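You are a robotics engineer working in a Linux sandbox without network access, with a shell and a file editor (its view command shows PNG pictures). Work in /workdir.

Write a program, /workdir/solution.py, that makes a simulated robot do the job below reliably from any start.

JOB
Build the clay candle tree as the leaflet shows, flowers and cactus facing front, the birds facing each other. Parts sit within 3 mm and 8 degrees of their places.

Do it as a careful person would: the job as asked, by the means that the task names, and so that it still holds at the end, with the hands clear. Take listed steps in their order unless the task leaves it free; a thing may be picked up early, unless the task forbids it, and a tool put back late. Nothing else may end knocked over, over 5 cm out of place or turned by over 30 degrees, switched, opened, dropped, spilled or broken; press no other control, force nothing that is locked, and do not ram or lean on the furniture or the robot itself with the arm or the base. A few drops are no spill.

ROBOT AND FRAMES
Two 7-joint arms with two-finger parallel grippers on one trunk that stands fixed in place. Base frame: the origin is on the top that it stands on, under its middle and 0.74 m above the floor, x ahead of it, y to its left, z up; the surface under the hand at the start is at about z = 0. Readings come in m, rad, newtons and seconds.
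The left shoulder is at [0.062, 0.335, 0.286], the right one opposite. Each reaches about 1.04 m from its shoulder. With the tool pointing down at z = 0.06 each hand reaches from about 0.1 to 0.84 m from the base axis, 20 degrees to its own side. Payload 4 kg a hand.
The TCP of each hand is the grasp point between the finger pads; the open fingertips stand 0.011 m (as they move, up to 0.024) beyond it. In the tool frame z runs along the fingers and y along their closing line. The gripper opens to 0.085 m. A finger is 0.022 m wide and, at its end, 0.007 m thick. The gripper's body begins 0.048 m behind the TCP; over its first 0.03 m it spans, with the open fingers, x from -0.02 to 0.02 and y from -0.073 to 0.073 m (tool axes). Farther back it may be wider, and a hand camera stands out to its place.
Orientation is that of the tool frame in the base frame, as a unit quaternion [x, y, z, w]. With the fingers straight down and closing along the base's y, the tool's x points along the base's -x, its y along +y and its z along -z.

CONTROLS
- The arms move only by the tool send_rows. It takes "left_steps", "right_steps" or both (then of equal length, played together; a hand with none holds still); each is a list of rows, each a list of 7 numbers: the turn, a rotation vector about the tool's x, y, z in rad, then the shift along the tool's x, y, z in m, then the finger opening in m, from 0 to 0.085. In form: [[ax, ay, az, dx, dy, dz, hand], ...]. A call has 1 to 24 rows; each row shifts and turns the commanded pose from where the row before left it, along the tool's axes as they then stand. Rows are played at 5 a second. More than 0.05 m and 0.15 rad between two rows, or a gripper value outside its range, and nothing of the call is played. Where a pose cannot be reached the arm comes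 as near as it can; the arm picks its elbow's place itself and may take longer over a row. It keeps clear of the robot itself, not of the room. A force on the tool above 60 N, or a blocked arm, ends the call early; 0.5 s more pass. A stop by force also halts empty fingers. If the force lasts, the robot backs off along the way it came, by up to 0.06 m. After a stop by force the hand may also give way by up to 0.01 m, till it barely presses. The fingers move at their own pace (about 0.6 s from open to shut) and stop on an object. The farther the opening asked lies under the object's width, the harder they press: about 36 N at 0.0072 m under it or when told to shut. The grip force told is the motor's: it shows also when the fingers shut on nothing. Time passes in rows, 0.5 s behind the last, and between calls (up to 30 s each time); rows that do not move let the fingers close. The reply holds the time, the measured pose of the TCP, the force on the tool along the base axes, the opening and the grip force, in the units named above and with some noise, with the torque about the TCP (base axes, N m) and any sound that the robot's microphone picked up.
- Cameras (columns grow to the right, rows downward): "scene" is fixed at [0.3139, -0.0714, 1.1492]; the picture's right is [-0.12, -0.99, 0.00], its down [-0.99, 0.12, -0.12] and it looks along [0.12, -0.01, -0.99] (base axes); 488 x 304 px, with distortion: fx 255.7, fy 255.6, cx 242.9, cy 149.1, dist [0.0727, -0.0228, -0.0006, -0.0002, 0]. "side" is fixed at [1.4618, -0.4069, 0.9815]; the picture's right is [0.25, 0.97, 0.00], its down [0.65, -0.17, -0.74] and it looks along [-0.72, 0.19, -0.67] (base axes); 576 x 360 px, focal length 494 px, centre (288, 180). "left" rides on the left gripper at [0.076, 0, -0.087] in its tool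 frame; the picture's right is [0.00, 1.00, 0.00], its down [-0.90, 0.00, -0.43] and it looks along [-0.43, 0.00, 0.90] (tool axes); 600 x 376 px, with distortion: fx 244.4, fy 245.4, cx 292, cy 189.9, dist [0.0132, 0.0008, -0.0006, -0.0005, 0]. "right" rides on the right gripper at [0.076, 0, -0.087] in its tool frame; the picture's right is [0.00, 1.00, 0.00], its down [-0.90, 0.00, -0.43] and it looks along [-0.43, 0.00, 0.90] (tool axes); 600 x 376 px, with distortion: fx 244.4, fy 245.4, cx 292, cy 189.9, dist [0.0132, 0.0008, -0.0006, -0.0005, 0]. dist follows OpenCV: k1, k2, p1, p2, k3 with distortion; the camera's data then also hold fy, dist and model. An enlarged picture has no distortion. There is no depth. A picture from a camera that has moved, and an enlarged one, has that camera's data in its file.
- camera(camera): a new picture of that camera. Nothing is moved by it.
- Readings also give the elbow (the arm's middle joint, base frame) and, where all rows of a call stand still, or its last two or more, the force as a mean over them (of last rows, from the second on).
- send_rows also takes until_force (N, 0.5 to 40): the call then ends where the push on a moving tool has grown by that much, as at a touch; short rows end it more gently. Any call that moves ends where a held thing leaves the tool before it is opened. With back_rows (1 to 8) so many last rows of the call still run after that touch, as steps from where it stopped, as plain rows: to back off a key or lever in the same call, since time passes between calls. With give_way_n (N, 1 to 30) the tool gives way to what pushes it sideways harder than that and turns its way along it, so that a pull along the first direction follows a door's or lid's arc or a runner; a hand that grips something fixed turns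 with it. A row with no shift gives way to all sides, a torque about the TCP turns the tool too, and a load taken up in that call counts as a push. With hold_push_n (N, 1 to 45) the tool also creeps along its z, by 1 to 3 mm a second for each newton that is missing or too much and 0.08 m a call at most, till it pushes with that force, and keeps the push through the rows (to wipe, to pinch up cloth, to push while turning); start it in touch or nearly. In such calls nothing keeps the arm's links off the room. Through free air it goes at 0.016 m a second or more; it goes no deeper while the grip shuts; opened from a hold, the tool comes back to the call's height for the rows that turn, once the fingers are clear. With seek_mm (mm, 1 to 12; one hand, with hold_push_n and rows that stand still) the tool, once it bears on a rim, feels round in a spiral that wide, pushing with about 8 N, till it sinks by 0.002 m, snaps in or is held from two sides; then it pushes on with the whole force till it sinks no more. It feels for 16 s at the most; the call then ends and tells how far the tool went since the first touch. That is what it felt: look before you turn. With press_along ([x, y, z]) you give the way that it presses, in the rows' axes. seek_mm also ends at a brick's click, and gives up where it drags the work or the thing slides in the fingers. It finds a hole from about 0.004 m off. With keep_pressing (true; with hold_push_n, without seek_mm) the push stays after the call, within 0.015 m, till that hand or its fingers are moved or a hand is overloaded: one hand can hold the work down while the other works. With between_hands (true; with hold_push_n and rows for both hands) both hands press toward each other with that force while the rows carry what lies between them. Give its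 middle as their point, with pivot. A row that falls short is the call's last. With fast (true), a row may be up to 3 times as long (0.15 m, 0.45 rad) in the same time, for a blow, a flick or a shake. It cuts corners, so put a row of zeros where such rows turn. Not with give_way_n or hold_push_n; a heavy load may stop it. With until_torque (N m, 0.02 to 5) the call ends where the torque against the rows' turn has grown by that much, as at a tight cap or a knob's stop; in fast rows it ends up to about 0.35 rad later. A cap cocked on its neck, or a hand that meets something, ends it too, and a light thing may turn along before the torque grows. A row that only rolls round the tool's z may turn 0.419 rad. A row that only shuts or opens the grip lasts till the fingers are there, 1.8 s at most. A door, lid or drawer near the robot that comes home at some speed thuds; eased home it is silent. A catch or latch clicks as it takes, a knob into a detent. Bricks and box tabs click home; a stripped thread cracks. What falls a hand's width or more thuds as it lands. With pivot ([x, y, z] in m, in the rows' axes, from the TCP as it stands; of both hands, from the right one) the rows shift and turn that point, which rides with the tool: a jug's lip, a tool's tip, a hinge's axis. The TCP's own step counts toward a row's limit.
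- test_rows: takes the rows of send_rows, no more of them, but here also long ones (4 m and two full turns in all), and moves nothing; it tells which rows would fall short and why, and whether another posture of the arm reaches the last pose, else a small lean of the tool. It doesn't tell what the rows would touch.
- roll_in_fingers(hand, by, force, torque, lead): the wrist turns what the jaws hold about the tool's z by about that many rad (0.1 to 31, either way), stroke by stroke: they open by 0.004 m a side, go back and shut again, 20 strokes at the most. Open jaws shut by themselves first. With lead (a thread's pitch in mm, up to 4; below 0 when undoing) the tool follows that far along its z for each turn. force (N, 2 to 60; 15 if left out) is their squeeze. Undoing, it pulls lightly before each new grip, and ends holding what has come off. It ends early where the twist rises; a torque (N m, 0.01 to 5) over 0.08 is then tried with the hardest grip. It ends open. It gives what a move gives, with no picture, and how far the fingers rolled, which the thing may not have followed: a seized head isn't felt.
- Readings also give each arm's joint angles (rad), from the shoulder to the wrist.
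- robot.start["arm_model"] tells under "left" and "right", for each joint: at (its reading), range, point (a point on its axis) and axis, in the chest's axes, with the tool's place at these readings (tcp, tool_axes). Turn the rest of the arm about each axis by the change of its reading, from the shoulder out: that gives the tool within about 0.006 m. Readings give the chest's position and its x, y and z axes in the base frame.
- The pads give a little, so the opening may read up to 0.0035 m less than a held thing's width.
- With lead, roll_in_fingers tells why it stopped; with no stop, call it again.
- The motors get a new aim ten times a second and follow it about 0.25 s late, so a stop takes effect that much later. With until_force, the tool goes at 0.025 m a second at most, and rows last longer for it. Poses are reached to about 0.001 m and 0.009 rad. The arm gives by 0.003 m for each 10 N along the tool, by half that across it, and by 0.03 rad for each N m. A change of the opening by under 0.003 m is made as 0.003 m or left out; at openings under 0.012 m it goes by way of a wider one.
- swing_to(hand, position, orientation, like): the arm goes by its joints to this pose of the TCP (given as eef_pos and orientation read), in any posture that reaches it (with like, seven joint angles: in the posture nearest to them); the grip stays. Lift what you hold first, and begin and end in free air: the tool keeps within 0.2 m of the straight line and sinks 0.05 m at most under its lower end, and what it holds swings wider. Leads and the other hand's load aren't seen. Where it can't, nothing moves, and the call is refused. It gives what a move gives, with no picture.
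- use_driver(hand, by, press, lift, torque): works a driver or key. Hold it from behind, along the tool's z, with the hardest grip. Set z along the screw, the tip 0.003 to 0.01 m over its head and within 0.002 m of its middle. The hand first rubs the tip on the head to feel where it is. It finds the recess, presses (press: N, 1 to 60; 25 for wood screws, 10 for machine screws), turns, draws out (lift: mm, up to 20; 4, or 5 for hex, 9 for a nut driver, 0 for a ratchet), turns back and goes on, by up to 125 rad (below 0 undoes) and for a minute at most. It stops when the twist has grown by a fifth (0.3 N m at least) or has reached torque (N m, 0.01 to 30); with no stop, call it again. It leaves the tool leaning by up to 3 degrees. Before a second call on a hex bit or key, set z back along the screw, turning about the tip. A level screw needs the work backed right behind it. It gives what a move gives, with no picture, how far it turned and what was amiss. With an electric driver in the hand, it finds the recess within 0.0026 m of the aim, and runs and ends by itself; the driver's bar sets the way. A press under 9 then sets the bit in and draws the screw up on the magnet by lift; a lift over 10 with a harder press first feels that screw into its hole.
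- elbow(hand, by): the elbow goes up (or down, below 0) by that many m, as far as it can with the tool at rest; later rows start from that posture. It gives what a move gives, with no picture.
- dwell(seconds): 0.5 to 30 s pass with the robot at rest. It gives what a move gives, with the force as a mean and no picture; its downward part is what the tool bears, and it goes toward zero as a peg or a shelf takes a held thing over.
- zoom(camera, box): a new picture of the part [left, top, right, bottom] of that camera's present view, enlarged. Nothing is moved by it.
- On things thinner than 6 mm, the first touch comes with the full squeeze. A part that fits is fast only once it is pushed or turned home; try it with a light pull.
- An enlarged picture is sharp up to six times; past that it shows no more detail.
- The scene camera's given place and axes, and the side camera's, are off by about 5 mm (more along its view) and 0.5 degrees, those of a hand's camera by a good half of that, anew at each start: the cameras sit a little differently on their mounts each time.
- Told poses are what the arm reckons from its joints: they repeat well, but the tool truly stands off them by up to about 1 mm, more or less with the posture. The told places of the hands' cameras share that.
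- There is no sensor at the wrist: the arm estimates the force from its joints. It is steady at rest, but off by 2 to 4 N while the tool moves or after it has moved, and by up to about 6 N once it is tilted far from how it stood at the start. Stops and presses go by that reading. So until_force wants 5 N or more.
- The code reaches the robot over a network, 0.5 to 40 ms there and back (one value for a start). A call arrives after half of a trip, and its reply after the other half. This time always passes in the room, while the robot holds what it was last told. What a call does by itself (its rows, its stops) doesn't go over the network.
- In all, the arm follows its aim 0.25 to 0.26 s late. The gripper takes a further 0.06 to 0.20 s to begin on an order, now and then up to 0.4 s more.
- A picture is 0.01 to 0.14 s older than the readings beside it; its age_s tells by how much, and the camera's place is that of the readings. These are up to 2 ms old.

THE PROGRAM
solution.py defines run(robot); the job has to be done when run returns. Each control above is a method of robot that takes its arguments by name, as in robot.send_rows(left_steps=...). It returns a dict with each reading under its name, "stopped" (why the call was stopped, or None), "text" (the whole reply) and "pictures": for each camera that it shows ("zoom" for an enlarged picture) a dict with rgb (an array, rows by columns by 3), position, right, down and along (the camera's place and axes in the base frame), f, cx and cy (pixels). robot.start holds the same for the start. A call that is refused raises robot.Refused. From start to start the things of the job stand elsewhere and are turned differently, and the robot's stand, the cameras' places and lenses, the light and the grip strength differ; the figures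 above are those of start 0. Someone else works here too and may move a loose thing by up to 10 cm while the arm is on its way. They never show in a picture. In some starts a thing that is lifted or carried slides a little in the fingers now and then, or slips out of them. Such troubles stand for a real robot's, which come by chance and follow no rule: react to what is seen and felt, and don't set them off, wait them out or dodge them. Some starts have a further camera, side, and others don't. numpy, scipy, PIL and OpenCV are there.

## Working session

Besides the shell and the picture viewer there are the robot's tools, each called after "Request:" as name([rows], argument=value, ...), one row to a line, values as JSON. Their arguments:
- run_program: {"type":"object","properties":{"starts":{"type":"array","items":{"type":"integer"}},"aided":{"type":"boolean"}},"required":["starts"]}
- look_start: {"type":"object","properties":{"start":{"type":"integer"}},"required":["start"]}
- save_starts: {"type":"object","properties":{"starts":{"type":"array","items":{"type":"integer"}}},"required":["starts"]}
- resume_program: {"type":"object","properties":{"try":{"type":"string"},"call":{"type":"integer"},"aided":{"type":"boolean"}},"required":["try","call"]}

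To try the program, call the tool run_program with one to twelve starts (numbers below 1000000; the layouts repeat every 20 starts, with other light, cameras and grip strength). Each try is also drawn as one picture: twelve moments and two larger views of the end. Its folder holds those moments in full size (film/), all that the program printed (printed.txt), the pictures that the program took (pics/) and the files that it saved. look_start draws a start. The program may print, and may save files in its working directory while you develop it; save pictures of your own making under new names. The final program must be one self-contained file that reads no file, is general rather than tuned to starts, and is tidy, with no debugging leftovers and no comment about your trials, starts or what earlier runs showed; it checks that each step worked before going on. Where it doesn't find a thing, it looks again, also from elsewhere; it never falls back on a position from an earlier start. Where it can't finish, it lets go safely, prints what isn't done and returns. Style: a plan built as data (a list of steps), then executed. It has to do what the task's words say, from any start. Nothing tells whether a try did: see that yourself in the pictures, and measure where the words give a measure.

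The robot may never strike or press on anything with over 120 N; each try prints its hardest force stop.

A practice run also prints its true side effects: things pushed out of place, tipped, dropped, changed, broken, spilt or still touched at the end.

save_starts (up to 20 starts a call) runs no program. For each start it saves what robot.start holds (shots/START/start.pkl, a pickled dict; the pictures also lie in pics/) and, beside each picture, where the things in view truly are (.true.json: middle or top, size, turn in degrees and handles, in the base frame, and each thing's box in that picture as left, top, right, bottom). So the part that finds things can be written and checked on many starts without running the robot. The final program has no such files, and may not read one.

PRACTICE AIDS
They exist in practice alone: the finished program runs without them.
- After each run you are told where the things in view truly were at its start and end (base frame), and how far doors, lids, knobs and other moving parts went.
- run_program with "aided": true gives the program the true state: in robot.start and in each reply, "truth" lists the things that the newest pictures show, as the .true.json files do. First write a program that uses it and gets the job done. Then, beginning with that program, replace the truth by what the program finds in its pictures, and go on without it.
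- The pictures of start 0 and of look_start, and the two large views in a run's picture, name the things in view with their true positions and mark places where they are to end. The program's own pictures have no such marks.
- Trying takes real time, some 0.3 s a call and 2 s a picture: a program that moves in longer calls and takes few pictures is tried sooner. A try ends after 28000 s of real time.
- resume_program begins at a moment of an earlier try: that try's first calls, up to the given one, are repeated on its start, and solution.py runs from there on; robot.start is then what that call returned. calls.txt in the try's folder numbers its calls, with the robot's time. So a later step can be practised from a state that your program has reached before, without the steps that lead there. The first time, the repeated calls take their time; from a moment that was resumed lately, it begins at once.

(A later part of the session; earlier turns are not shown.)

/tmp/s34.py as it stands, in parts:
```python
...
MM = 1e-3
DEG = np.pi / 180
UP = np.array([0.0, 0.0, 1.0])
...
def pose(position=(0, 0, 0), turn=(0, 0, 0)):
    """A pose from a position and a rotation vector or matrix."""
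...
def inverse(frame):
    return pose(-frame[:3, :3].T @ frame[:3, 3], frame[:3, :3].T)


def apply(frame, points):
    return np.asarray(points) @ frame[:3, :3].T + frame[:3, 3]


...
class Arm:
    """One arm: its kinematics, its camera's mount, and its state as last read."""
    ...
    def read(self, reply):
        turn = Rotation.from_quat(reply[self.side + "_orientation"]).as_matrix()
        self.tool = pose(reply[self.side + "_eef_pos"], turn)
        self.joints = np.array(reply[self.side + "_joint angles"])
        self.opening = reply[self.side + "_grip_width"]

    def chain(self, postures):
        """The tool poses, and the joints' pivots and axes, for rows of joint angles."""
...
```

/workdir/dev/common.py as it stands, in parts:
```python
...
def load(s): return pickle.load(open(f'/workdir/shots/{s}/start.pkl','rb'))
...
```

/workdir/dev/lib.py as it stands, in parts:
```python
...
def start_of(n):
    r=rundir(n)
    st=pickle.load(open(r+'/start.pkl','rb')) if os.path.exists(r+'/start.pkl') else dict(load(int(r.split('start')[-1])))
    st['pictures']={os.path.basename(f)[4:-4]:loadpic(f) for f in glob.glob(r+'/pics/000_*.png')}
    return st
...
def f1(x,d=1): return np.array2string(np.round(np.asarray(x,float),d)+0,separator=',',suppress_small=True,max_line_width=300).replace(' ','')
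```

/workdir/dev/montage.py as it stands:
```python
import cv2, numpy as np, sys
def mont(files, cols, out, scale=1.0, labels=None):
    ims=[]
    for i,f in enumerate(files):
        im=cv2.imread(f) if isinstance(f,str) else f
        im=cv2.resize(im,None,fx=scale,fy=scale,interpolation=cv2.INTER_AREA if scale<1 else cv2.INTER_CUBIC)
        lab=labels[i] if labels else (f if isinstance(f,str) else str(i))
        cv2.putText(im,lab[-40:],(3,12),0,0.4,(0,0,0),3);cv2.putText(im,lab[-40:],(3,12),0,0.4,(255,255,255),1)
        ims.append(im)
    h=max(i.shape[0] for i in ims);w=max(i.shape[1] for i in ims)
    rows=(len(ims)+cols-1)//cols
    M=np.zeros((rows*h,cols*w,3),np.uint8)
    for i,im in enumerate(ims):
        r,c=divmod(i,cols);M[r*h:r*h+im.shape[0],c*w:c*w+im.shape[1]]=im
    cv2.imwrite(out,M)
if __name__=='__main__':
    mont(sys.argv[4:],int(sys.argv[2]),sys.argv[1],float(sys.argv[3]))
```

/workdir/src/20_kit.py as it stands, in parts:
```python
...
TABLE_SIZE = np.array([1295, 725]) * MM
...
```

Request:
run_program(starts=[148,149,150,151,152,153,154,155,156,157,158,159])

```text
start 148: the program ran to its end; ended at 829 s after 530 calls; force stops 0; side effects: none; picture: runs/039_start148/film.png
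truly, at the start (base frame, m): clay tree foot middle [0.34, -0.11, 0.103], turned 52.0 degrees; long bough middle [0.529, -0.045, 0.028], turned 135.0 degrees; tall bead middle [0.561, -0.437, 0.021], turned -83.0 degrees; short bough middle [0.705, -0.246, 0.025], turned -27.0 degrees; short bead middle [0.192, -0.063, 0.011], turned -43.0 degrees; clay cactus middle [0.359, 0.109, 0.029], turned 136.0 degrees; clay pineapple middle [0.308, 0.141, 0.027], turned -164.0 degrees; clay pineapple middle [0.09, -0.035, 0.027], turned 36.0 degrees; yellow clay flower middle [0.559, -0.154, 0.025], turned 42.0 degrees; yellow clay flower middle [0.204, 0.03, 0.025], turned 169.0 degrees; pink clay flower middle [0.521, -0.219, 0.025], turned 138.0 degrees; pink clay flower middle [0.238, -0.029, 0.025], turned 160.0 degrees; clay bird middle [0.552, -0.293, 0.023], turned 143.0 degrees; clay bird middle [0.151, 0.084, 0.023], turned 140.0 degrees; candle cup middle [0.417, -0.278, 0.018], turned 98.0 degrees; candle cup middle [-0.042, 0.103, 0.018], turned 136.0 degrees
truly, at the end (base frame, m): clay tree foot middle [0.34, -0.11, 0.103], turned 52.0 degrees; long bough middle [0.34, -0.11, 0.104], turned 52.0 degrees; tall bead middle [0.34, -0.11, 0.123], turned -36.0 degrees; short bough middle [0.34, -0.109, 0.169], turned 51.0 degrees; short bead middle [0.34, -0.109, 0.181], turned -38.0 degrees; clay cactus middle [0.388, -0.147, 0.052], turned -126.0 degrees; clay pineapple middle [0.4, -0.102, 0.05], turned 172.0 degrees; clay pineapple middle [0.347, -0.17, 0.05], turned -60.0 degrees; yellow clay flower middle [0.305, -0.153, 0.122], turned 52.0 degrees; yellow clay flower middle [0.375, -0.066, 0.122], turned -127.0 degrees; pink clay flower middle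 [0.276, -0.189, 0.128], turned -128.0 degrees; pink clay flower middle [0.403, -0.03, 0.128], turned -129.0 degrees; clay bird middle [0.293, -0.168, 0.203], turned 52.0 degrees; clay bird middle [0.387, -0.051, 0.203], turned -129.0 degrees; candle cup middle [0.34, -0.109, 0.21], turned 106.0 degrees; candle cup middle [0.435, 0.009, 0.138], turned 53.0 degrees
setback: the fingers did not get hold of the cup
setback: the cup is not where it was
the candle tree is built

start 149: the program ran to its end; ended at 750 s after 497 calls; force stops 0; side effects: none; picture: runs/039_start149/film.png
truly, at the start (base frame, m): clay tree foot middle [0.396, -0.221, 0.103], turned 51.0 degrees; long bough middle [0.455, -0.091, 0.028], turned 134.0 degrees; tall bead middle [0.312, -0.421, 0.021], turned -28.0 degrees; short bough middle [0.731, -0.4, 0.025], turned 137.0 degrees; short bead middle [0.546, -0.095, 0.011], turned -18.0 degrees; clay cactus middle [0.281, -0.054, 0.029], turned 14.0 degrees; clay pineapple middle [0.199, 0.147, 0.027], turned -5.0 degrees; clay pineapple middle [0.071, -0.111, 0.027], turned 135.0 degrees; yellow clay flower middle [0.53, -0.329, 0.025], turned -167.0 degrees; yellow clay flower middle [0.159, -0.109, 0.025], turned 130.0 degrees; pink clay flower middle [0.529, -0.42, 0.025], turned 149.0 degrees; pink clay flower middle [0.22, 0.013, 0.025], turned -176.0 degrees; clay bird middle [0.627, -0.408, 0.023], turned 161.0 degrees; clay bird middle [0.126, 0.018, 0.023], turned 120.0 degrees; candle cup middle [0.659, -0.259, 0.018], turned 177.0 degrees; candle cup middle [0.265, -0.158, 0.018], turned 22.0 degrees
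truly, at the end (base frame, m): clay tree foot middle [0.396, -0.221, 0.103], turned 51.0 degrees; long bough middle [0.397, -0.221, 0.104], turned 51.0 degrees; tall bead middle [0.397, -0.221, 0.123], turned 51.0 degrees; short bough middle [0.396, -0.221, 0.169], turned -129.0 degrees; short bead middle [0.397, -0.221, 0.181], turned -39.0 degrees; clay cactus middle [0.443, -0.259, 0.052], turned 53.0 degrees; clay pineapple middle [0.457, -0.214, 0.05], turned -48.0 degrees; clay pineapple middle [0.403, -0.281, 0.05], turned 81.0 degrees; yellow clay flower middle [0.362, -0.264, 0.122], turned -131.0 degrees; yellow clay flower middle [0.432, -0.177, 0.122], turned 51.0 degrees; pink clay flower middle [0.333, -0.3, 0.128], turned 51.0 degrees; pink clay flower middle [0.461, -0.142, 0.128], turned -129.0 degrees; clay bird middle [0.349, -0.279, 0.203], turned 52.0 degrees; clay bird middle [0.443, -0.162, 0.203], turned -129.0 degrees; candle cup middle [0.301, -0.338, 0.138], turned 169.0 degrees; candle cup middle [0.396, -0.22, 0.21], turned 62.0 degrees
the candle tree is built

start 150: the program ran to its end; ended at 720 s after 484 calls; force stops 0; side effects: none; picture: runs/039_start150/film.png
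truly, at the start (base frame, m): clay tree foot middle [0.342, 0.133, 0.103], turned 139.0 degrees; long bough middle [0.507, 0.026, 0.028], turned 41.0 degrees; tall bead middle [-0.01, -0.106, 0.021], turned -152.0 degrees; short bough middle [0.248, -0.213, 0.025], turned 28.0 degrees; short bead middle [0.238, 0.013, 0.011], turned 161.0 degrees; clay cactus middle [0.463, 0.197, 0.029], turned 51.0 degrees; clay pineapple middle [0.444, 0.282, 0.027], turned -49.0 degrees; clay pineapple middle [0.585, 0.563, 0.027], turned -135.0 degrees; yellow clay flower middle [0.312, -0.094, 0.025], turned 74.0 degrees; yellow clay flower middle [0.596, 0.295, 0.025], turned 137.0 degrees; pink clay flower middle [0.296, -0.032, 0.025], turned 60.0 degrees; pink clay flower middle [0.523, 0.183, 0.025], turned 62.0 degrees; clay bird middle [0.173, -0.154, 0.023], turned 65.0 degrees; clay bird middle [0.671, 0.252, 0.023], turned 70.0 degrees; candle cup middle [0.108, -0.24, 0.018], turned -131.0 degrees; candle cup middle [0.733, 0.326, 0.018], turned -5.0 degrees
truly, at the end (base frame, m): clay tree foot middle [0.342, 0.133, 0.103], turned 139.0 degrees; long bough middle [0.342, 0.133, 0.104], turned 139.0 degrees; tall bead middle [0.342, 0.133, 0.123], turned -130.0 degrees; short bough middle [0.342, 0.133, 0.169], turned -41.0 degrees; short bead middle [0.342, 0.133, 0.181], turned -130.0 degrees; clay cactus middle [0.381, 0.179, 0.052], turned 139.0 degrees; clay pineapple middle [0.403, 0.137, 0.05], turned -73.0 degrees; clay pineapple middle [0.338, 0.194, 0.05], turned 170.0 degrees; yellow clay flower middle [0.384, 0.097, 0.122], turned 139.0 degrees; yellow clay flower middle [0.299, 0.17, 0.122], turned 141.0 degrees; pink clay flower middle [0.264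, 0.2, 0.128], turned 140.0 degrees; pink clay flower middle [0.419, 0.067, 0.128], turned -41.0 degrees; clay bird middle [0.285, 0.182, 0.203], turned -41.0 degrees; clay bird middle [0.399, 0.084, 0.203], turned 139.0 degrees; candle cup middle [0.226, 0.232, 0.138], turned -142.0 degrees; candle cup middle [0.457, 0.035, 0.138], turned -45.0 degrees
setback: the long bough is not where it was
the candle tree is built

start 151: the program ran to its end; ended at 784 s after 494 calls; force stops 0; side effects: none; picture: runs/039_start151/film.png
truly, at the start (base frame, m): clay tree foot middle [0.234, -0.147, 0.103], turned -180.0 degrees; long bough middle [0.416, -0.233, 0.028], turned 80.0 degrees; tall bead middle [0.22, -0.283, 0.021], turned 173.0 degrees; short bough middle [0.431, -0.512, 0.025], turned 93.0 degrees; short bead middle [0.06, -0.111, 0.011], turned -174.0 degrees; clay cactus middle [0.394, 0.001, 0.029], turned 109.0 degrees; clay pineapple middle [0.346, 0.216, 0.027], turned 62.0 degrees; clay pineapple middle [0.375, 0.268, 0.027], turned 120.0 degrees; yellow clay flower middle [0.329, -0.407, 0.025], turned 21.0 degrees; yellow clay flower middle [0.201, -0.025, 0.025], turned 142.0 degrees; pink clay flower middle [0.29, -0.513, 0.025], turned 99.0 degrees; pink clay flower middle [0.284, 0.021, 0.025], turned -14.0 degrees; clay bird middle [0.325, -0.592, 0.023], turned 82.0 degrees; clay bird middle [0.222, 0.041, 0.023], turned 96.0 degrees; candle cup middle [0.193, -0.414, 0.018], turned 162.0 degrees; candle cup middle [0.374, 0.067, 0.018], turned 29.0 degrees
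truly, at the end (base frame, m): clay tree foot middle [0.234, -0.147, 0.103], turned -180.0 degrees; long bough middle [0.234, -0.147, 0.104], turned 180.0 degrees; tall bead middle [0.234, -0.147, 0.123], turned -180.0 degrees; short bough middle [0.234, -0.147, 0.169], turned -180.0 degrees; short bead middle [0.234, -0.146, 0.181], turned -180.0 degrees; clay cactus middle [0.233, -0.086, 0.052], turned 1.0 degrees; clay pineapple middle [0.276, -0.104, 0.05], turned 63.0 degrees; clay pineapple middle [0.19, -0.104, 0.05], turned 122.0 degrees; yellow clay flower middle [0.177, -0.147, 0.122], turned -2.0 degrees; yellow clay flower middle [0.29, -0.147, 0.122], turned -178.0 degrees; pink clay flower middle [0.132, -0.147, 0.128], turned 179.0 degrees; pink clay flower middle [0.335, -0.147, 0.128], turned 0.0 degrees; clay bird middle [0.309, -0.146, 0.203], turned -179.0 degrees; clay bird middle [0.158, -0.148, 0.203], turned 0.0 degrees; candle cup middle [0.386, -0.147, 0.138], turned 118.0 degrees; candle cup middle [0.233, -0.147, 0.21], turned 29.0 degrees
the candle tree is built

start 152: the program ran to its end; ended at 1008 s after 401 calls; force stops 0; side effects: tree low on the floor; picture: runs/039_start152/film.png
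truly, at the start (base frame, m): clay tree foot middle [0.261, -0.289, 0.103], turned 156.0 degrees; long bough middle [-0.052, -0.38, 0.028], turned -96.0 degrees; tall bead middle [0.264, -0.018, 0.021], turned -160.0 degrees; short bough middle [-0.016, 0.184, 0.025], turned -108.0 degrees; short bead middle [0.022, -0.617, 0.011], turned -112.0 degrees; clay cactus middle [0.017, -0.506, 0.029], turned -70.0 degrees; clay pineapple middle [-0.003, -0.698, 0.027], turned 62.0 degrees; clay pineapple middle [0.281, -0.551, 0.027], turned -159.0 degrees; yellow clay flower middle [0.022, -0.144, 0.025], turned 141.0 degrees; yellow clay flower middle [0.208, -0.502, 0.025], turned -123.0 degrees; pink clay flower middle [0.136, -0.027, 0.025], turned -117.0 degrees; pink clay flower middle [0.094, -0.407, 0.025], turned -143.0 degrees; clay bird middle [0.121, 0.086, 0.023], turned -89.0 degrees; clay bird middle [0.184, -0.565, 0.023], turned 91.0 degrees; candle cup middle [0.247, 0.198, 0.018], turned -153.0 degrees; candle cup middle [0.044, -0.231, 0.018], turned 164.0 degrees
truly, at the end (base frame, m): clay tree foot middle [0.261, -0.289, 0.103], turned 156.0 degrees; long bough middle [-0.536, -0.572, -0.721], turned -67.0 degrees; tall bead middle [0.264, -0.018, 0.021], turned -160.0 degrees; short bough middle [-0.016, 0.184, 0.025], turned -108.0 degrees; short bead middle [0.022, -0.617, 0.011], turned -112.0 degrees; clay cactus middle [0.286, -0.234, 0.052], turned -26.0 degrees; clay pineapple middle [0.24, -0.232, 0.05], turned -169.0 degrees; clay pineapple middle [0.318, -0.267, 0.05], turned -93.0 degrees; yellow clay flower middle [0.022, -0.144, 0.025], turned 141.0 degrees; yellow clay flower middle [0.208, -0.502, 0.025], turned -123.0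 degrees; pink clay flower middle [0.136, -0.027, 0.025], turned -117.0 degrees; pink clay flower middle [0.364, -0.448, 0.025], turned 172.0 degrees; clay bird middle [0.121, 0.086, 0.023], turned -89.0 degrees; clay bird middle [0.184, -0.565, 0.023], turned 91.0 degrees; candle cup middle [0.247, 0.198, 0.018], turned -153.0 degrees; candle cup middle [0.044, -0.231, 0.018], turned 164.0 degrees
setback: the part slipped out
setback: no long bough is to be seen
setback: no long bough is to be seen
setback: no long bough is to be seen
setback: no long bough is to be seen
setback: no long bough is to be seen
setback: no long bough is to be seen
setback: no long bough is to be seen
setback: no long bough is to be seen
setback: no long bough is to be seen
setback: no long bough is to be seen
setback: no long bough is to be seen
setback: no long bough is to be seen
not done: long bough, left yellow flower, right yellow flower, left pink flower, right pink flower, tall bead, short bough, short bead, left bird, right bird, top cup, left cup, right cup, top candle, left candle, right candle

start 153: the program ran to its end; ended at 736 s after 487 calls; force stops 0; side effects: none; picture: runs/039_start153/film.png
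truly, at the start (base frame, m): clay tree foot middle [0.285, -0.171, 0.103], turned -45.0 degrees; long bough middle [0.515, -0.029, 0.028], turned 136.0 degrees; tall bead middle [0.37, -0.052, 0.021], turned 59.0 degrees; short bough middle [0.789, -0.432, 0.025], turned 2.0 degrees; short bead middle [0.524, -0.157, 0.011], turned 87.0 degrees; clay cactus middle [0.243, 0.158, 0.029], turned -106.0 degrees; clay pineapple middle [0.108, -0.031, 0.027], turned 27.0 degrees; clay pineapple middle [0.283, 0.015, 0.027], turned -43.0 degrees; yellow clay flower middle [0.616, -0.226, 0.025], turned 125.0 degrees; yellow clay flower middle [0.205, 0.039, 0.025], turned 157.0 degrees; pink clay flower middle [0.567, -0.242, 0.025], turned 122.0 degrees; pink clay flower middle [0.192, -0.038, 0.025], turned 114.0 degrees; clay bird middle [0.47, -0.344, 0.023], turned 152.0 degrees; clay bird middle [0.159, 0.096, 0.023], turned 134.0 degrees; candle cup middle [0.567, -0.471, 0.018], turned -60.0 degrees; candle cup middle [0.43, -0.238, 0.018], turned -37.0 degrees
truly, at the end (base frame, m): clay tree foot middle [0.285, -0.171, 0.103], turned -45.0 degrees; long bough middle [0.284, -0.171, 0.104], turned 135.0 degrees; tall bead middle [0.285, -0.171, 0.123], turned 46.0 degrees; short bough middle [0.285, -0.171, 0.169], turned 135.0 degrees; short bead middle [0.285, -0.171, 0.181], turned 136.0 degrees; clay cactus middle [0.241, -0.214, 0.052], turned 132.0 degrees; clay pineapple middle [0.224, -0.171, 0.05], turned 119.0 degrees; clay pineapple middle [0.285, -0.232, 0.05], turned 5.0 degrees; yellow clay flower middle [0.324, -0.21, 0.122], turned 136.0 degrees; yellow clay flower middle [0.245, -0.131, 0.122], turned 135.0 degrees; pink clay flower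 middle [0.357, -0.242, 0.128], turned 135.0 degrees; pink clay flower middle [0.212, -0.099, 0.128], turned 135.0 degrees; clay bird middle [0.338, -0.225, 0.203], turned 135.0 degrees; clay bird middle [0.232, -0.118, 0.203], turned -45.0 degrees; candle cup middle [0.392, -0.278, 0.138], turned -45.0 degrees; candle cup middle [0.285, -0.171, 0.21], turned -51.0 degrees
the candle tree is built

start 154: the program ran to its end; ended at 852 s after 517 calls; force stops 0; side effects: none; picture: runs/039_start154/film.png
truly, at the start (base frame, m): clay tree foot middle [0.333, -0.139, 0.103], turned -50.0 degrees; long bough middle [0.431, 0.041, 0.028], turned 138.0 degrees; tall bead middle [0.463, -0.347, 0.021], turned 100.0 degrees; short bough middle [0.656, -0.317, 0.025], turned -132.0 degrees; short bead middle [0.096, -0.003, 0.011], turned -5.0 degrees; clay cactus middle [0.193, 0.05, 0.029], turned -161.0 degrees; clay pineapple middle [0.23, 0.124, 0.027], turned 34.0 degrees; clay pineapple middle [-0.114, 0.269, 0.027], turned -36.0 degrees; yellow clay flower middle [0.458, -0.193, 0.025], turned -17.0 degrees; yellow clay flower middle [0.275, 0.087, 0.025], turned 156.0 degrees; pink clay flower middle [0.425, -0.286, 0.025], turned 143.0 degrees; pink clay flower middle [0.103, 0.111, 0.025], turned 151.0 degrees; clay bird middle [0.606, -0.226, 0.023], turned 147.0 degrees; clay bird middle [0.075, 0.189, 0.023], turned -97.0 degrees; candle cup middle [0.129, -0.205, 0.018], turned 48.0 degrees; candle cup middle [-0.083, 0.073, 0.018], turned 0.0 degrees
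truly, at the end (base frame, m): clay tree foot middle [0.333, -0.139, 0.103], turned -50.0 degrees; long bough middle [0.333, -0.139, 0.104], turned 129.0 degrees; tall bead middle [0.333, -0.139, 0.123], turned 37.0 degrees; short bough middle [0.333, -0.139, 0.169], turned -51.0 degrees; short bead middle [0.333, -0.139, 0.181], turned -51.0 degrees; clay cactus middle [0.286, -0.178, 0.052], turned -51.0 degrees; clay pineapple middle [0.273, -0.133, 0.05], turned 104.0 degrees; clay pineapple middle [0.327, -0.2, 0.05], turned 153.0 degrees; yellow clay flower middle [0.369, -0.181, 0.122], turned -51.0 degrees; yellow clay flower middle [0.298, -0.095, 0.122], turned 130.0 degrees; pink clay flower middle [0.398, -0.217, 0.128], turned 131.0 degrees; pink clay flower middle [0.269, -0.06, 0.128], turned 129.0 degrees; clay bird middle [0.38, -0.197, 0.203], turned 129.0 degrees; clay bird middle [0.285, -0.081, 0.203], turned -50.0 degrees; candle cup middle [0.333, -0.139, 0.21], turned 73.0 degrees; candle cup middle [0.237, -0.021, 0.138], turned -66.0 degrees
setback: there is no free way
the candle tree is built

start 155: the program ran to its end; ended at 813 s after 520 calls; force stops 0; side effects: none; picture: runs/039_start155/film.png
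truly, at the start (base frame, m): clay tree foot middle [0.217, -0.137, 0.103], turned 35.0 degrees; long bough middle [0.401, -0.001, 0.028], turned -35.0 degrees; tall bead middle [0.706, -0.365, 0.021], turned -25.0 degrees; short bough middle [0.354, -0.328, 0.025], turned -40.0 degrees; short bead middle [0.276, 0.0, 0.011], turned 21.0 degrees; clay cactus middle [0.168, 0.135, 0.029], turned 157.0 degrees; clay pineapple middle [0.162, 0.298, 0.027], turned -19.0 degrees; clay pineapple middle [0.186, 0.195, 0.027], turned -38.0 degrees; yellow clay flower middle [0.532, -0.159, 0.025], turned 116.0 degrees; yellow clay flower middle [0.105, -0.033, 0.025], turned 20.0 degrees; pink clay flower middle [0.469, -0.186, 0.025], turned 166.0 degrees; pink clay flower middle [0.185, 0.06, 0.025], turned -106.0 degrees; clay bird middle [0.501, -0.368, 0.023], turned 149.0 degrees; clay bird middle [0.061, 0.109, 0.023], turned 98.0 degrees; candle cup middle [0.649, -0.324, 0.018], turned -137.0 degrees; candle cup middle [0.039, -0.105, 0.018], turned -3.0 degrees
truly, at the end (base frame, m): clay tree foot middle [0.217, -0.137, 0.103], turned 35.0 degrees; long bough middle [0.217, -0.136, 0.104], turned 35.0 degrees; tall bead middle [0.217, -0.137, 0.123], turned -53.0 degrees; short bough middle [0.217, -0.137, 0.169], turned 36.0 degrees; short bead middle [0.217, -0.137, 0.181], turned 35.0 degrees; clay cactus middle [0.252, -0.187, 0.052], turned -142.0 degrees; clay pineapple middle [0.277, -0.147, 0.05], turned 30.0 degrees; clay pineapple middle [0.207, -0.197, 0.05], turned -18.0 degrees; yellow clay flower middle [0.172, -0.169, 0.122], turned 34.0 degrees; yellow clay flower middle [0.263, -0.104, 0.122], turned 36.0 degrees; pink clay flower middle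 [0.134, -0.196, 0.128], turned -144.0 degrees; pink clay flower middle [0.3, -0.077, 0.128], turned -144.0 degrees; clay bird middle [0.156, -0.181, 0.203], turned 36.0 degrees; clay bird middle [0.277, -0.092, 0.203], turned -144.0 degrees; candle cup middle [0.094, -0.224, 0.138], turned -12.0 degrees; candle cup middle [0.217, -0.137, 0.21], turned -27.0 degrees
setback: the candle is not where it was
the candle tree is built

start 156: the program ran to its end; ended at 742 s after 487 calls; force stops 0; side effects: none; picture: runs/039_start156/film.png
truly, at the start (base frame, m): clay tree foot middle [0.374, -0.201, 0.103], turned -128.0 degrees; long bough middle [0.469, -0.036, 0.028], turned 136.0 degrees; tall bead middle [0.496, -0.458, 0.021], turned 166.0 degrees; short bough middle [0.671, -0.263, 0.025], turned 142.0 degrees; short bead middle [0.518, -0.004, 0.011], turned -52.0 degrees; clay cactus middle [0.143, 0.104, 0.029], turned 113.0 degrees; clay pineapple middle [0.116, 0.215, 0.027], turned 57.0 degrees; clay pineapple middle [0.424, -0.076, 0.027], turned 22.0 degrees; yellow clay flower middle [0.449, -0.326, 0.025], turned 134.0 degrees; yellow clay flower middle [0.216, 0.023, 0.025], turned 63.0 degrees; pink clay flower middle [0.51, -0.246, 0.025], turned 145.0 degrees; pink clay flower middle [0.313, 0.019, 0.025], turned 111.0 degrees; clay bird middle [0.539, -0.392, 0.023], turned 25.0 degrees; clay bird middle [0.153, -0.034, 0.023], turned 109.0 degrees; candle cup middle [0.387, -0.403, 0.018], turned -6.0 degrees; candle cup middle [0.233, -0.082, 0.018], turned 179.0 degrees
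truly, at the end (base frame, m): clay tree foot middle [0.374, -0.201, 0.103], turned -128.0 degrees; long bough middle [0.374, -0.201, 0.104], turned 52.0 degrees; tall bead middle [0.375, -0.201, 0.123], turned -126.0 degrees; short bough middle [0.374, -0.201, 0.169], turned -128.0 degrees; short bead middle [0.374, -0.201, 0.181], turned -38.0 degrees; clay cactus middle [0.327, -0.164, 0.052], turned -128.0 degrees; clay pineapple middle [0.314, -0.208, 0.05], turned -177.0 degrees; clay pineapple middle [0.367, -0.141, 0.05], turned 14.0 degrees; yellow clay flower middle [0.34, -0.246, 0.122], turned 52.0 degrees; yellow clay flower middle [0.408, -0.157, 0.122], turned 52.0 degrees; pink clay flower middle [0.312, -0.282, 0.128], turned -127.0 degrees; pink clay flower middle [0.436, -0.121, 0.128], turned 52.0 degrees; clay bird middle [0.327, -0.259, 0.203], turned 51.0 degrees; clay bird middle [0.421, -0.142, 0.203], turned -128.0 degrees; candle cup middle [0.282, -0.321, 0.138], turned 0.0 degrees; candle cup middle [0.374, -0.201, 0.21], turned 171.0 degrees
the candle tree is built

start 157: the program ran to its end; ended at 800 s after 518 calls; force stops 0; side effects: none; picture: runs/039_start157/film.png
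truly, at the start (base frame, m): clay tree foot middle [0.32, -0.22, 0.103], turned 135.0 degrees; long bough middle [0.476, -0.062, 0.028], turned -65.0 degrees; tall bead middle [0.668, -0.425, 0.021], turned -83.0 degrees; short bough middle [0.707, -0.301, 0.025], turned -31.0 degrees; short bead middle [0.296, -0.065, 0.011], turned 27.0 degrees; clay cactus middle [0.288, 0.078, 0.029], turned -47.0 degrees; clay pineapple middle [-0.027, 0.12, 0.027], turned -44.0 degrees; clay pineapple middle [0.179, 0.294, 0.027], turned -40.0 degrees; yellow clay flower middle [0.539, -0.278, 0.025], turned 88.0 degrees; yellow clay flower middle [0.12, -0.042, 0.025], turned 158.0 degrees; pink clay flower middle [0.471, -0.251, 0.025], turned 115.0 degrees; pink clay flower middle [0.225, 0.046, 0.025], turned 135.0 degrees; clay bird middle [0.633, -0.353, 0.023], turned 126.0 degrees; clay bird middle [0.137, 0.125, 0.023], turned 14.0 degrees; candle cup middle [0.428, -0.289, 0.018], turned -138.0 degrees; candle cup middle [0.174, -0.161, 0.018], turned -94.0 degrees
truly, at the end (base frame, m): clay tree foot middle [0.32, -0.22, 0.103], turned 135.0 degrees; long bough middle [0.32, -0.22, 0.104], turned -45.0 degrees; tall bead middle [0.32, -0.22, 0.123], turned -46.0 degrees; short bough middle [0.32, -0.22, 0.169], turned -45.0 degrees; short bead middle [0.32, -0.22, 0.181], turned 44.0 degrees; clay cactus middle [0.364, -0.177, 0.052], turned -46.0 degrees; clay pineapple middle [0.382, -0.22, 0.05], turned -89.0 degrees; clay pineapple middle [0.321, -0.159, 0.05], turned -10.0 degrees; yellow clay flower middle [0.36, -0.259, 0.122], turned 135.0 degrees; yellow clay flower middle [0.281, -0.18, 0.122], turned 133.0 degrees; pink clay flower middle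 [0.392, -0.292, 0.128], turned 136.0 degrees; pink clay flower middle [0.249, -0.147, 0.128], turned 135.0 degrees; clay bird middle [0.373, -0.273, 0.203], turned 134.0 degrees; clay bird middle [0.268, -0.166, 0.203], turned -46.0 degrees; candle cup middle [0.32, -0.22, 0.21], turned -124.0 degrees; candle cup middle [0.213, -0.112, 0.138], turned -94.0 degrees
setback: the short bead is not where it was
setback: the short bead is not where it was
the candle tree is built

start 158: the program ran to its end; ended at 844 s after 550 calls; force stops 0; side effects: none; picture: runs/039_start158/film.png
truly, at the start (base frame, m): clay tree foot middle [0.246, -0.258, 0.103], turned -83.0 degrees; long bough middle [0.43, -0.255, 0.028], turned 90.0 degrees; tall bead middle [0.242, -0.397, 0.021], turned -50.0 degrees; short bough middle [0.281, -0.77, 0.025], turned 86.0 degrees; short bead middle [0.352, -0.419, 0.011], turned 135.0 degrees; clay cactus middle [0.379, -0.016, 0.029], turned 98.0 degrees; clay pineapple middle [0.415, 0.097, 0.027], turned -100.0 degrees; clay pineapple middle [0.245, 0.038, 0.027], turned 85.0 degrees; yellow clay flower middle [0.315, -0.487, 0.025], turned 97.0 degrees; yellow clay flower middle [0.149, 0.032, 0.025], turned 81.0 degrees; pink clay flower middle [0.164, -0.385, 0.025], turned 86.0 degrees; pink clay flower middle [0.301, -0.083, 0.025], turned 107.0 degrees; clay bird middle [0.332, -0.54, 0.023], turned 9.0 degrees; clay bird middle [0.329, 0.079, 0.023], turned 63.0 degrees; candle cup middle [0.147, -0.454, 0.018], turned -158.0 degrees; candle cup middle [0.165, -0.063, 0.018], turned -141.0 degrees
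truly, at the end (base frame, m): clay tree foot middle [0.246, -0.258, 0.103], turned -83.0 degrees; long bough middle [0.246, -0.258, 0.104], turned 97.0 degrees; tall bead middle [0.246, -0.258, 0.123], turned -83.0 degrees; short bough middle [0.246, -0.258, 0.169], turned 96.0 degrees; short bead middle [0.246, -0.258, 0.181], turned -174.0 degrees; clay cactus middle [0.185, -0.265, 0.052], turned -86.0 degrees; clay pineapple middle [0.209, -0.306, 0.05], turned -106.0 degrees; clay pineapple middle [0.198, -0.221, 0.05], turned 125.0 degrees; yellow clay flower middle [0.253, -0.313, 0.122], turned 96.0 degrees; yellow clay flower middle [0.238, -0.202, 0.122], turned 95.0 degrees; pink clay flower middle [0.259, -0.359, 0.128], turned 95.0 degrees; pink clay flower middle [0.233, -0.157, 0.128], turned 99.0 degrees; clay bird middle [0.255, -0.333, 0.203], turned 98.0 degrees; clay bird middle [0.238, -0.184, 0.203], turned -84.0 degrees; candle cup middle [0.226, -0.107, 0.138], turned -25.0 degrees; candle cup middle [0.246, -0.258, 0.21], turned -166.0 degrees
the candle tree is built

start 159: the program ran to its end; ended at 858 s after 549 calls; force stops 0; side effects: none; picture: runs/039_start159/film.png
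truly, at the start (base frame, m): clay tree foot middle [0.222, -0.132, 0.103], turned -129.0 degrees; long bough middle [0.441, 0.049, 0.028], turned 136.0 degrees; tall bead middle [0.368, -0.25, 0.021], turned 8.0 degrees; short bough middle [0.641, -0.197, 0.025], turned 177.0 degrees; short bead middle [0.34, 0.005, 0.011], turned -8.0 degrees; clay cactus middle [0.256, 0.163, 0.029], turned 131.0 degrees; clay pineapple middle [0.128, 0.241, 0.027], turned -23.0 degrees; clay pineapple middle [0.061, 0.088, 0.027], turned 35.0 degrees; yellow clay flower middle [0.521, -0.11, 0.025], turned 171.0 degrees; yellow clay flower middle [0.086, -0.058, 0.025], turned -167.0 degrees; pink clay flower middle [0.41, -0.127, 0.025], turned 125.0 degrees; pink clay flower middle [0.29, 0.193, 0.025], turned 117.0 degrees; clay bird middle [0.52, -0.28, 0.023], turned 130.0 degrees; clay bird middle [0.111, 0.19, 0.023], turned -55.0 degrees; candle cup middle [0.601, -0.338, 0.018], turned -135.0 degrees; candle cup middle [0.149, 0.024, 0.018], turned -167.0 degrees
truly, at the end (base frame, m): clay tree foot middle [0.222, -0.132, 0.103], turned -129.0 degrees; long bough middle [0.222, -0.133, 0.104], turned 51.0 degrees; tall bead middle [0.222, -0.132, 0.123], turned -36.0 degrees; short bough middle [0.222, -0.132, 0.169], turned -128.0 degrees; short bead middle [0.222, -0.132, 0.181], turned -39.0 degrees; clay cactus middle [0.175, -0.094, 0.052], turned -131.0 degrees; clay pineapple middle [0.162, -0.138, 0.05], turned 103.0 degrees; clay pineapple middle [0.217, -0.072, 0.05], turned 42.0 degrees; yellow clay flower middle [0.187, -0.176, 0.122], turned -132.0 degrees; yellow clay flower middle [0.258, -0.089, 0.122], turned -126.0 degrees; pink clay flower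 middle [0.159, -0.212, 0.128], turned 51.0 degrees; pink clay flower middle [0.286, -0.053, 0.128], turned 51.0 degrees; clay bird middle [0.176, -0.192, 0.203], turned 51.0 degrees; clay bird middle [0.268, -0.073, 0.203], turned -128.0 degrees; candle cup middle [0.317, -0.014, 0.138], turned -84.0 degrees; candle cup middle [0.222, -0.132, 0.21], turned -132.0 degrees
the candle tree is built
```

```bash
cd /workdir && cmp solution.py dev/cand_v4.txt && cp solution.py dev/final_v4.txt; sed -n 135,185p runs/039_start152/calls.txt | tr '\n' ';'; echo; ls runs/039_start152/film; ls runs | grep -E "start(12|32|52|72|92|112|132)$"
```

```text
135 218.2 s zoom;136 218.7 s zoom;137 220.5 s send_rows;138 220.5 s zoom;139 221.1 s zoom;140 222.1 s send_rows;141 224.6 s send_rows;142 224.7 s zoom;143 226.1 s send_rows;144 227.4 s send_rows;145 227.4 s zoom;146 239.2 s swing_to;147 243.7 s swing_to;148 247.1 s swing_to;149 248.1 s send_rows;150 248.1 s camera;151 248.4 s zoom;152 249.7 s send_rows;153 253.3 s send_rows;154 254.4 s send_rows;155 254.4 s zoom;156 255.9 s send_rows;157 260.4 s swing_to;158 265.7 s swing_to;159 265.7 s camera;160 270.2 s swing_to;161 270.2 s camera;162 275.8 s swing_to;163 275.8 s camera;164 282.2 s swing_to;165 282.3 s camera;166 286.9 s swing_to;167 286.9 s camera;168 288.4 s zoom;169 293.0 s swing_to;170 293.1 s camera;171 297.1 s swing_to;172 297.1 s camera;173 301.6 s swing_to;174 303.8 s swing_to;175 305.1 s swing_to;176 305.2 s camera;177 306.7 s zoom;178 314.4 s swing_to;179 314.4 s camera;180 320.4 s swing_to;181 324.3 s swing_to;182 324.3 s camera;183 329.1 s swing_to;184 329.1 s camera;185 330.7 s zoom;
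00_0s.png
01_31s.png
02_76s.png
03_107s.png
04_159s.png
05_226s.png
06_320s.png
07_451s.png
08_633s.png
09_764s.png
10_900s.png
11_1008s.png
007_start12
014_start32
015_start32
016_start52
020_start92
029_start112
030_start132
```

View /workdir/runs/039_start152/film.png

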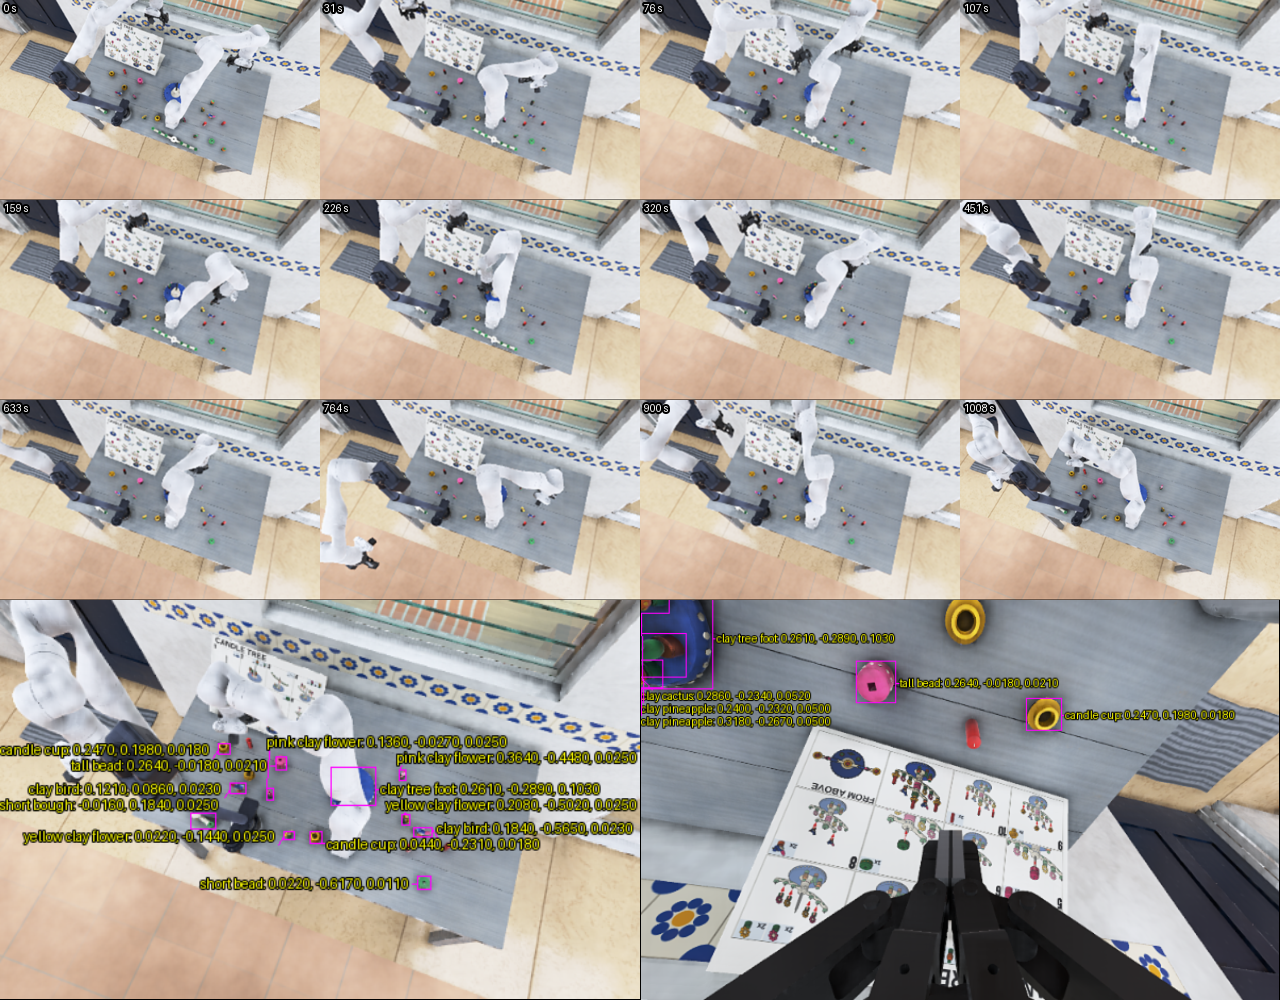

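```bash
cd /workdir/dev && cat > t56.py <<'E'
"""how far inside the table's edge loads are carried"""
from lib import *
tot=np.zeros(5)
for r in sorted(sum([glob.glob(f'/workdir/runs/{int(n):03d}_start*') for n in sys.argv[1:]],[])):
    n=str(int(r.split('/')[-1][:3]))+'.'+r.split('start')[-1]
    st=start_of(n);arms={s:Arm(s,st) for s in('left','right')}
    l=[x for x in open(r+'/log.txt') if 'furniture' in x][-1].split();xy=eval(l[3]);T=pose((xy[0]*MM,xy[1]*MM,0),UP*float(l[4])*DEG)
    asked={'left':1,'right':1};row=np.zeros(5);worst=[];leg=[]
    for name,kw,rep in pickle.load(open(r+'/replies.pkl','rb')):
        if isinstance(rep,str) or 'left_eef_pos' not in rep: continue
        for s in arms:
            if s+'_steps' in kw: asked[s]=kw[s+'_steps'][-1][6]
        if name=='swing_to':
            a=arms[kw['hand']]
            if asked[a.side]==0 and a.opening>0.008:
                p=a.chain(np.linspace(a.joints,rep[a.side+'_joint angles'],30))[0][:,:3,3]
                m=(TABLE_SIZE/2-np.abs(apply(inverse(T),p)[:,:2])).min(1);d=np.r_[0,np.linalg.norm(np.diff(p,axis=0),axis=1)]
                row+=[d.sum(),d[m<0.1].sum(),d[m<0.06].sum(),d[m<0.03].sum(),d[m<0].sum()];leg+=list(m)
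        elif leg:
            if min(leg)<min(leg[0],leg[-1],0.08)-0.015: worst.append('%.0f>%.0f>%.0f'%(leg[0]/MM,min(leg)/MM,leg[-1]/MM))
            leg=[]
        for a in arms.values(): a.read(rep)
    tot+=row;print(n,f1(row,2),*worst)
print(f1(tot/tot[0]*100))
E
../py t56.py 20 38
```

```text
20.80 [7.39,1.21,0.36,0.,0.] 74>32>253
20.81 [5.83,0.41,0.,0.,0.]
20.84 [2.51,0.3,0.1,0.,0.]
20.85 [8.43,0.44,0.21,0.09,0.]
20.87 [7.39,0.22,0.,0.,0.]
20.89 [7.64,1.09,0.13,0.09,0.]
20.91 [5.5,0.75,0.22,0.,0.]
20.92 [11.27,0.73,0.42,0.35,0.19] 39>-12>357
20.94 [7.79,0.25,0.06,0.,0.]
20.96 [5.95,0.49,0.26,0.01,0.]
20.98 [7.82,0.69,0.05,0.,0.]
20.99 [7.46,1.08,0.19,0.,0.]
38.900 [8.21,1.22,0.07,0.,0.]
38.903 [7.36,0.92,0.1,0.,0.] 133>60>303
38.906 [8.56,1.36,0.5,0.42,0.2] 33>-8>289 83>63>247
38.909 [9.08,2.98,1.95,0.77,0.51] 8>-23>47 63>32>169
38.912 [3.47,0.48,0.43,0.34,0.19] 42>-14>93
38.915 [9.1,1.98,0.51,0.17,0.] 95>51>134 193>59>115
38.918 [9.53,1.3,0.46,0.,0.] 76>47>282
38.921 [7.64,0.61,0.02,0.,0.]
[100.,12.5,4.1,1.5,0.7]
```

```bash
cd /workdir && cmp solution.py dev/final_v4.txt && echo same && ./py dev/ends.py 39 && ls -la /tmp/a.png && cat dev/ends.py && cat dev/ends3.py
```

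```text
same
-rw-r--r-- 1 agent agent 2791318 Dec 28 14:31 /tmp/a.png
"""ends.py run: the last whole-tree zoom of each try"""
import sys,glob,os,json,cv2,numpy as np
ims=[]
for r in sorted(glob.glob(f'/workdir/runs/{int(sys.argv[1]):03d}_start*'),key=lambda r:int(r.split('start')[-1].split('_')[0])):
    fs=sorted(glob.glob(r+'/pics/*.png'),key=lambda f:int(os.path.basename(f).split('_')[0]))
    zs=[f for f in fs if 'zoom' in f]
    z=next((f for f in zs[::-1] if json.load(open(f[:-3]+'json')).get('f',0)<620),zs[-1])
    im=cv2.resize(cv2.imread(z),(480,300));cv2.putText(im,r.split('start')[-1],(5,22),0,.7,(0,0,255),2);ims.append(im)
while len(ims)%4: ims.append(ims[0]*0)
cv2.imwrite('/tmp/a.png',np.vstack([np.hstack(ims[i:i+4]) for i in range(0,len(ims),4)]))
"""ends3.py run start...: the last 12 pictures of each try, one block each"""
import sys,glob,os,cv2,numpy as np
rows=[]
for s in sys.argv[2:]:
    r=glob.glob(f'/workdir/runs/{int(sys.argv[1]):03d}_start{s}')[0]
    fs=sorted(glob.glob(r+'/pics/*.png'),key=lambda f:int(os.path.basename(f).split('_')[0]))[-12:]
    ims=[]
    for f in fs:
        im=cv2.resize(cv2.imread(f),(320,200));cv2.putText(im,s+':'+os.path.basename(f)[:3],(5,18),0,.55,(0,0,255),2);ims.append(im)
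    rows+= [np.hstack(ims[:6]),np.hstack(ims[6:])]
cv2.imwrite('/tmp/a.png',np.vstack(rows))
```

View /tmp/a.png

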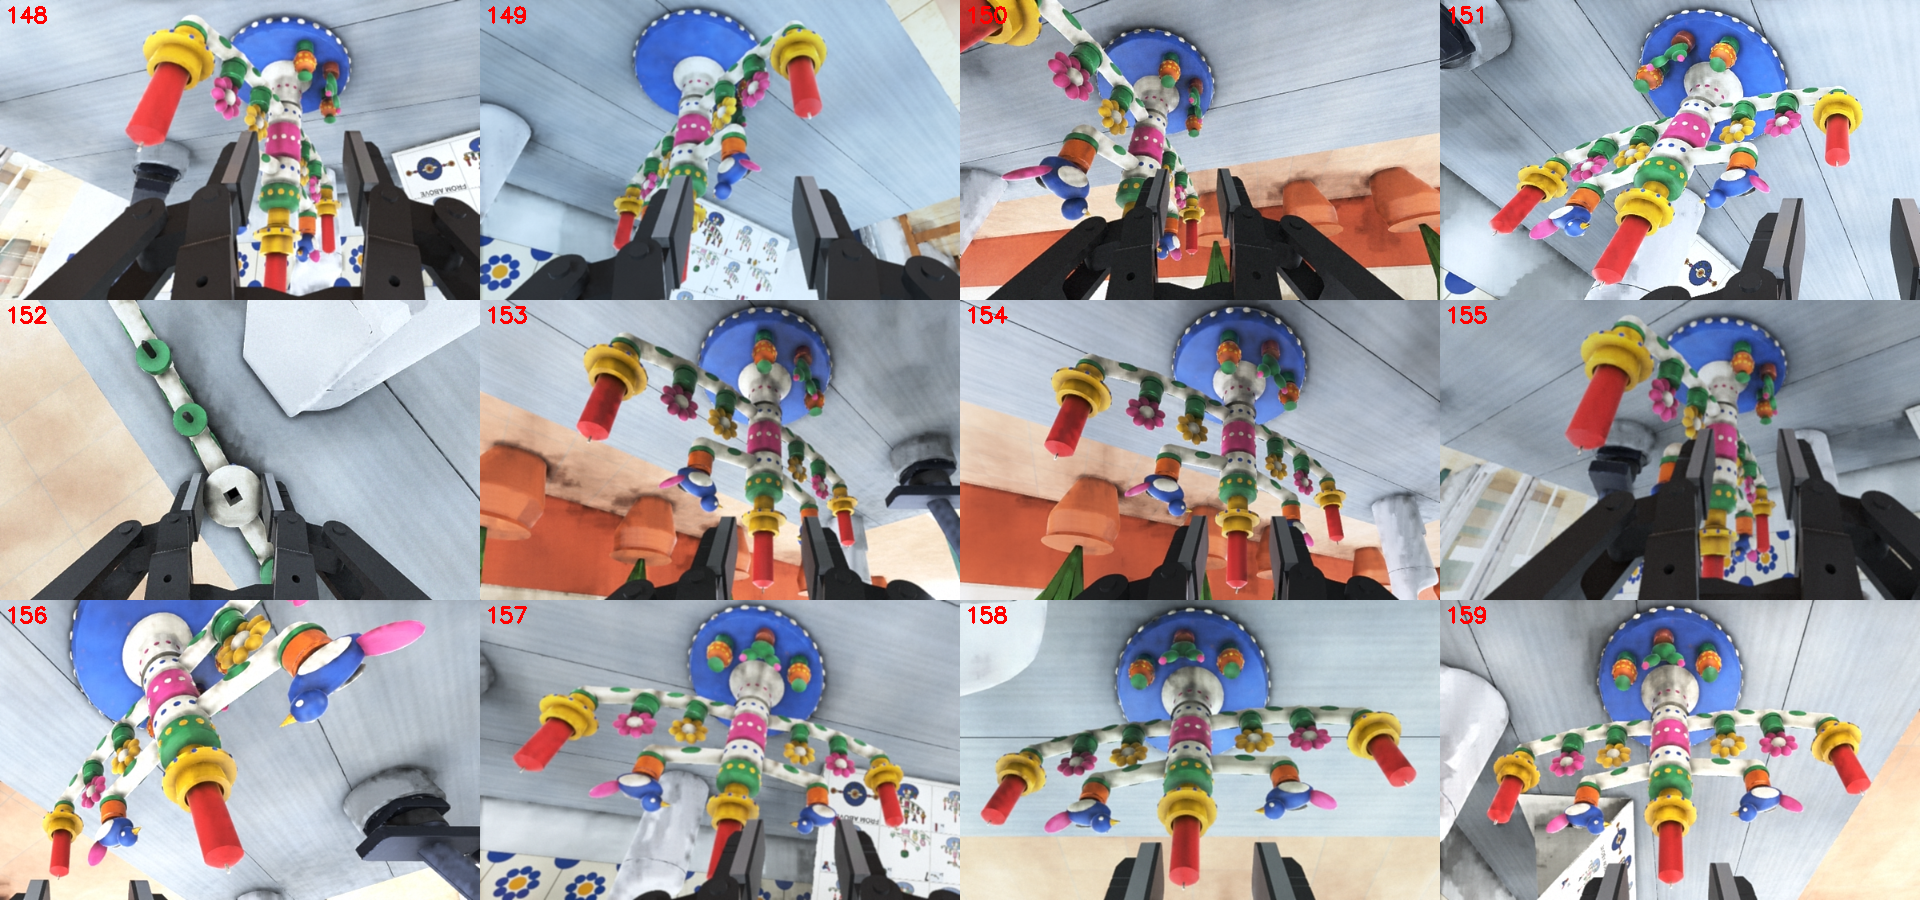

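```bash
cd /workdir && ./py dev/ends3.py 39 149 150 155
```

```text
(no output)
```

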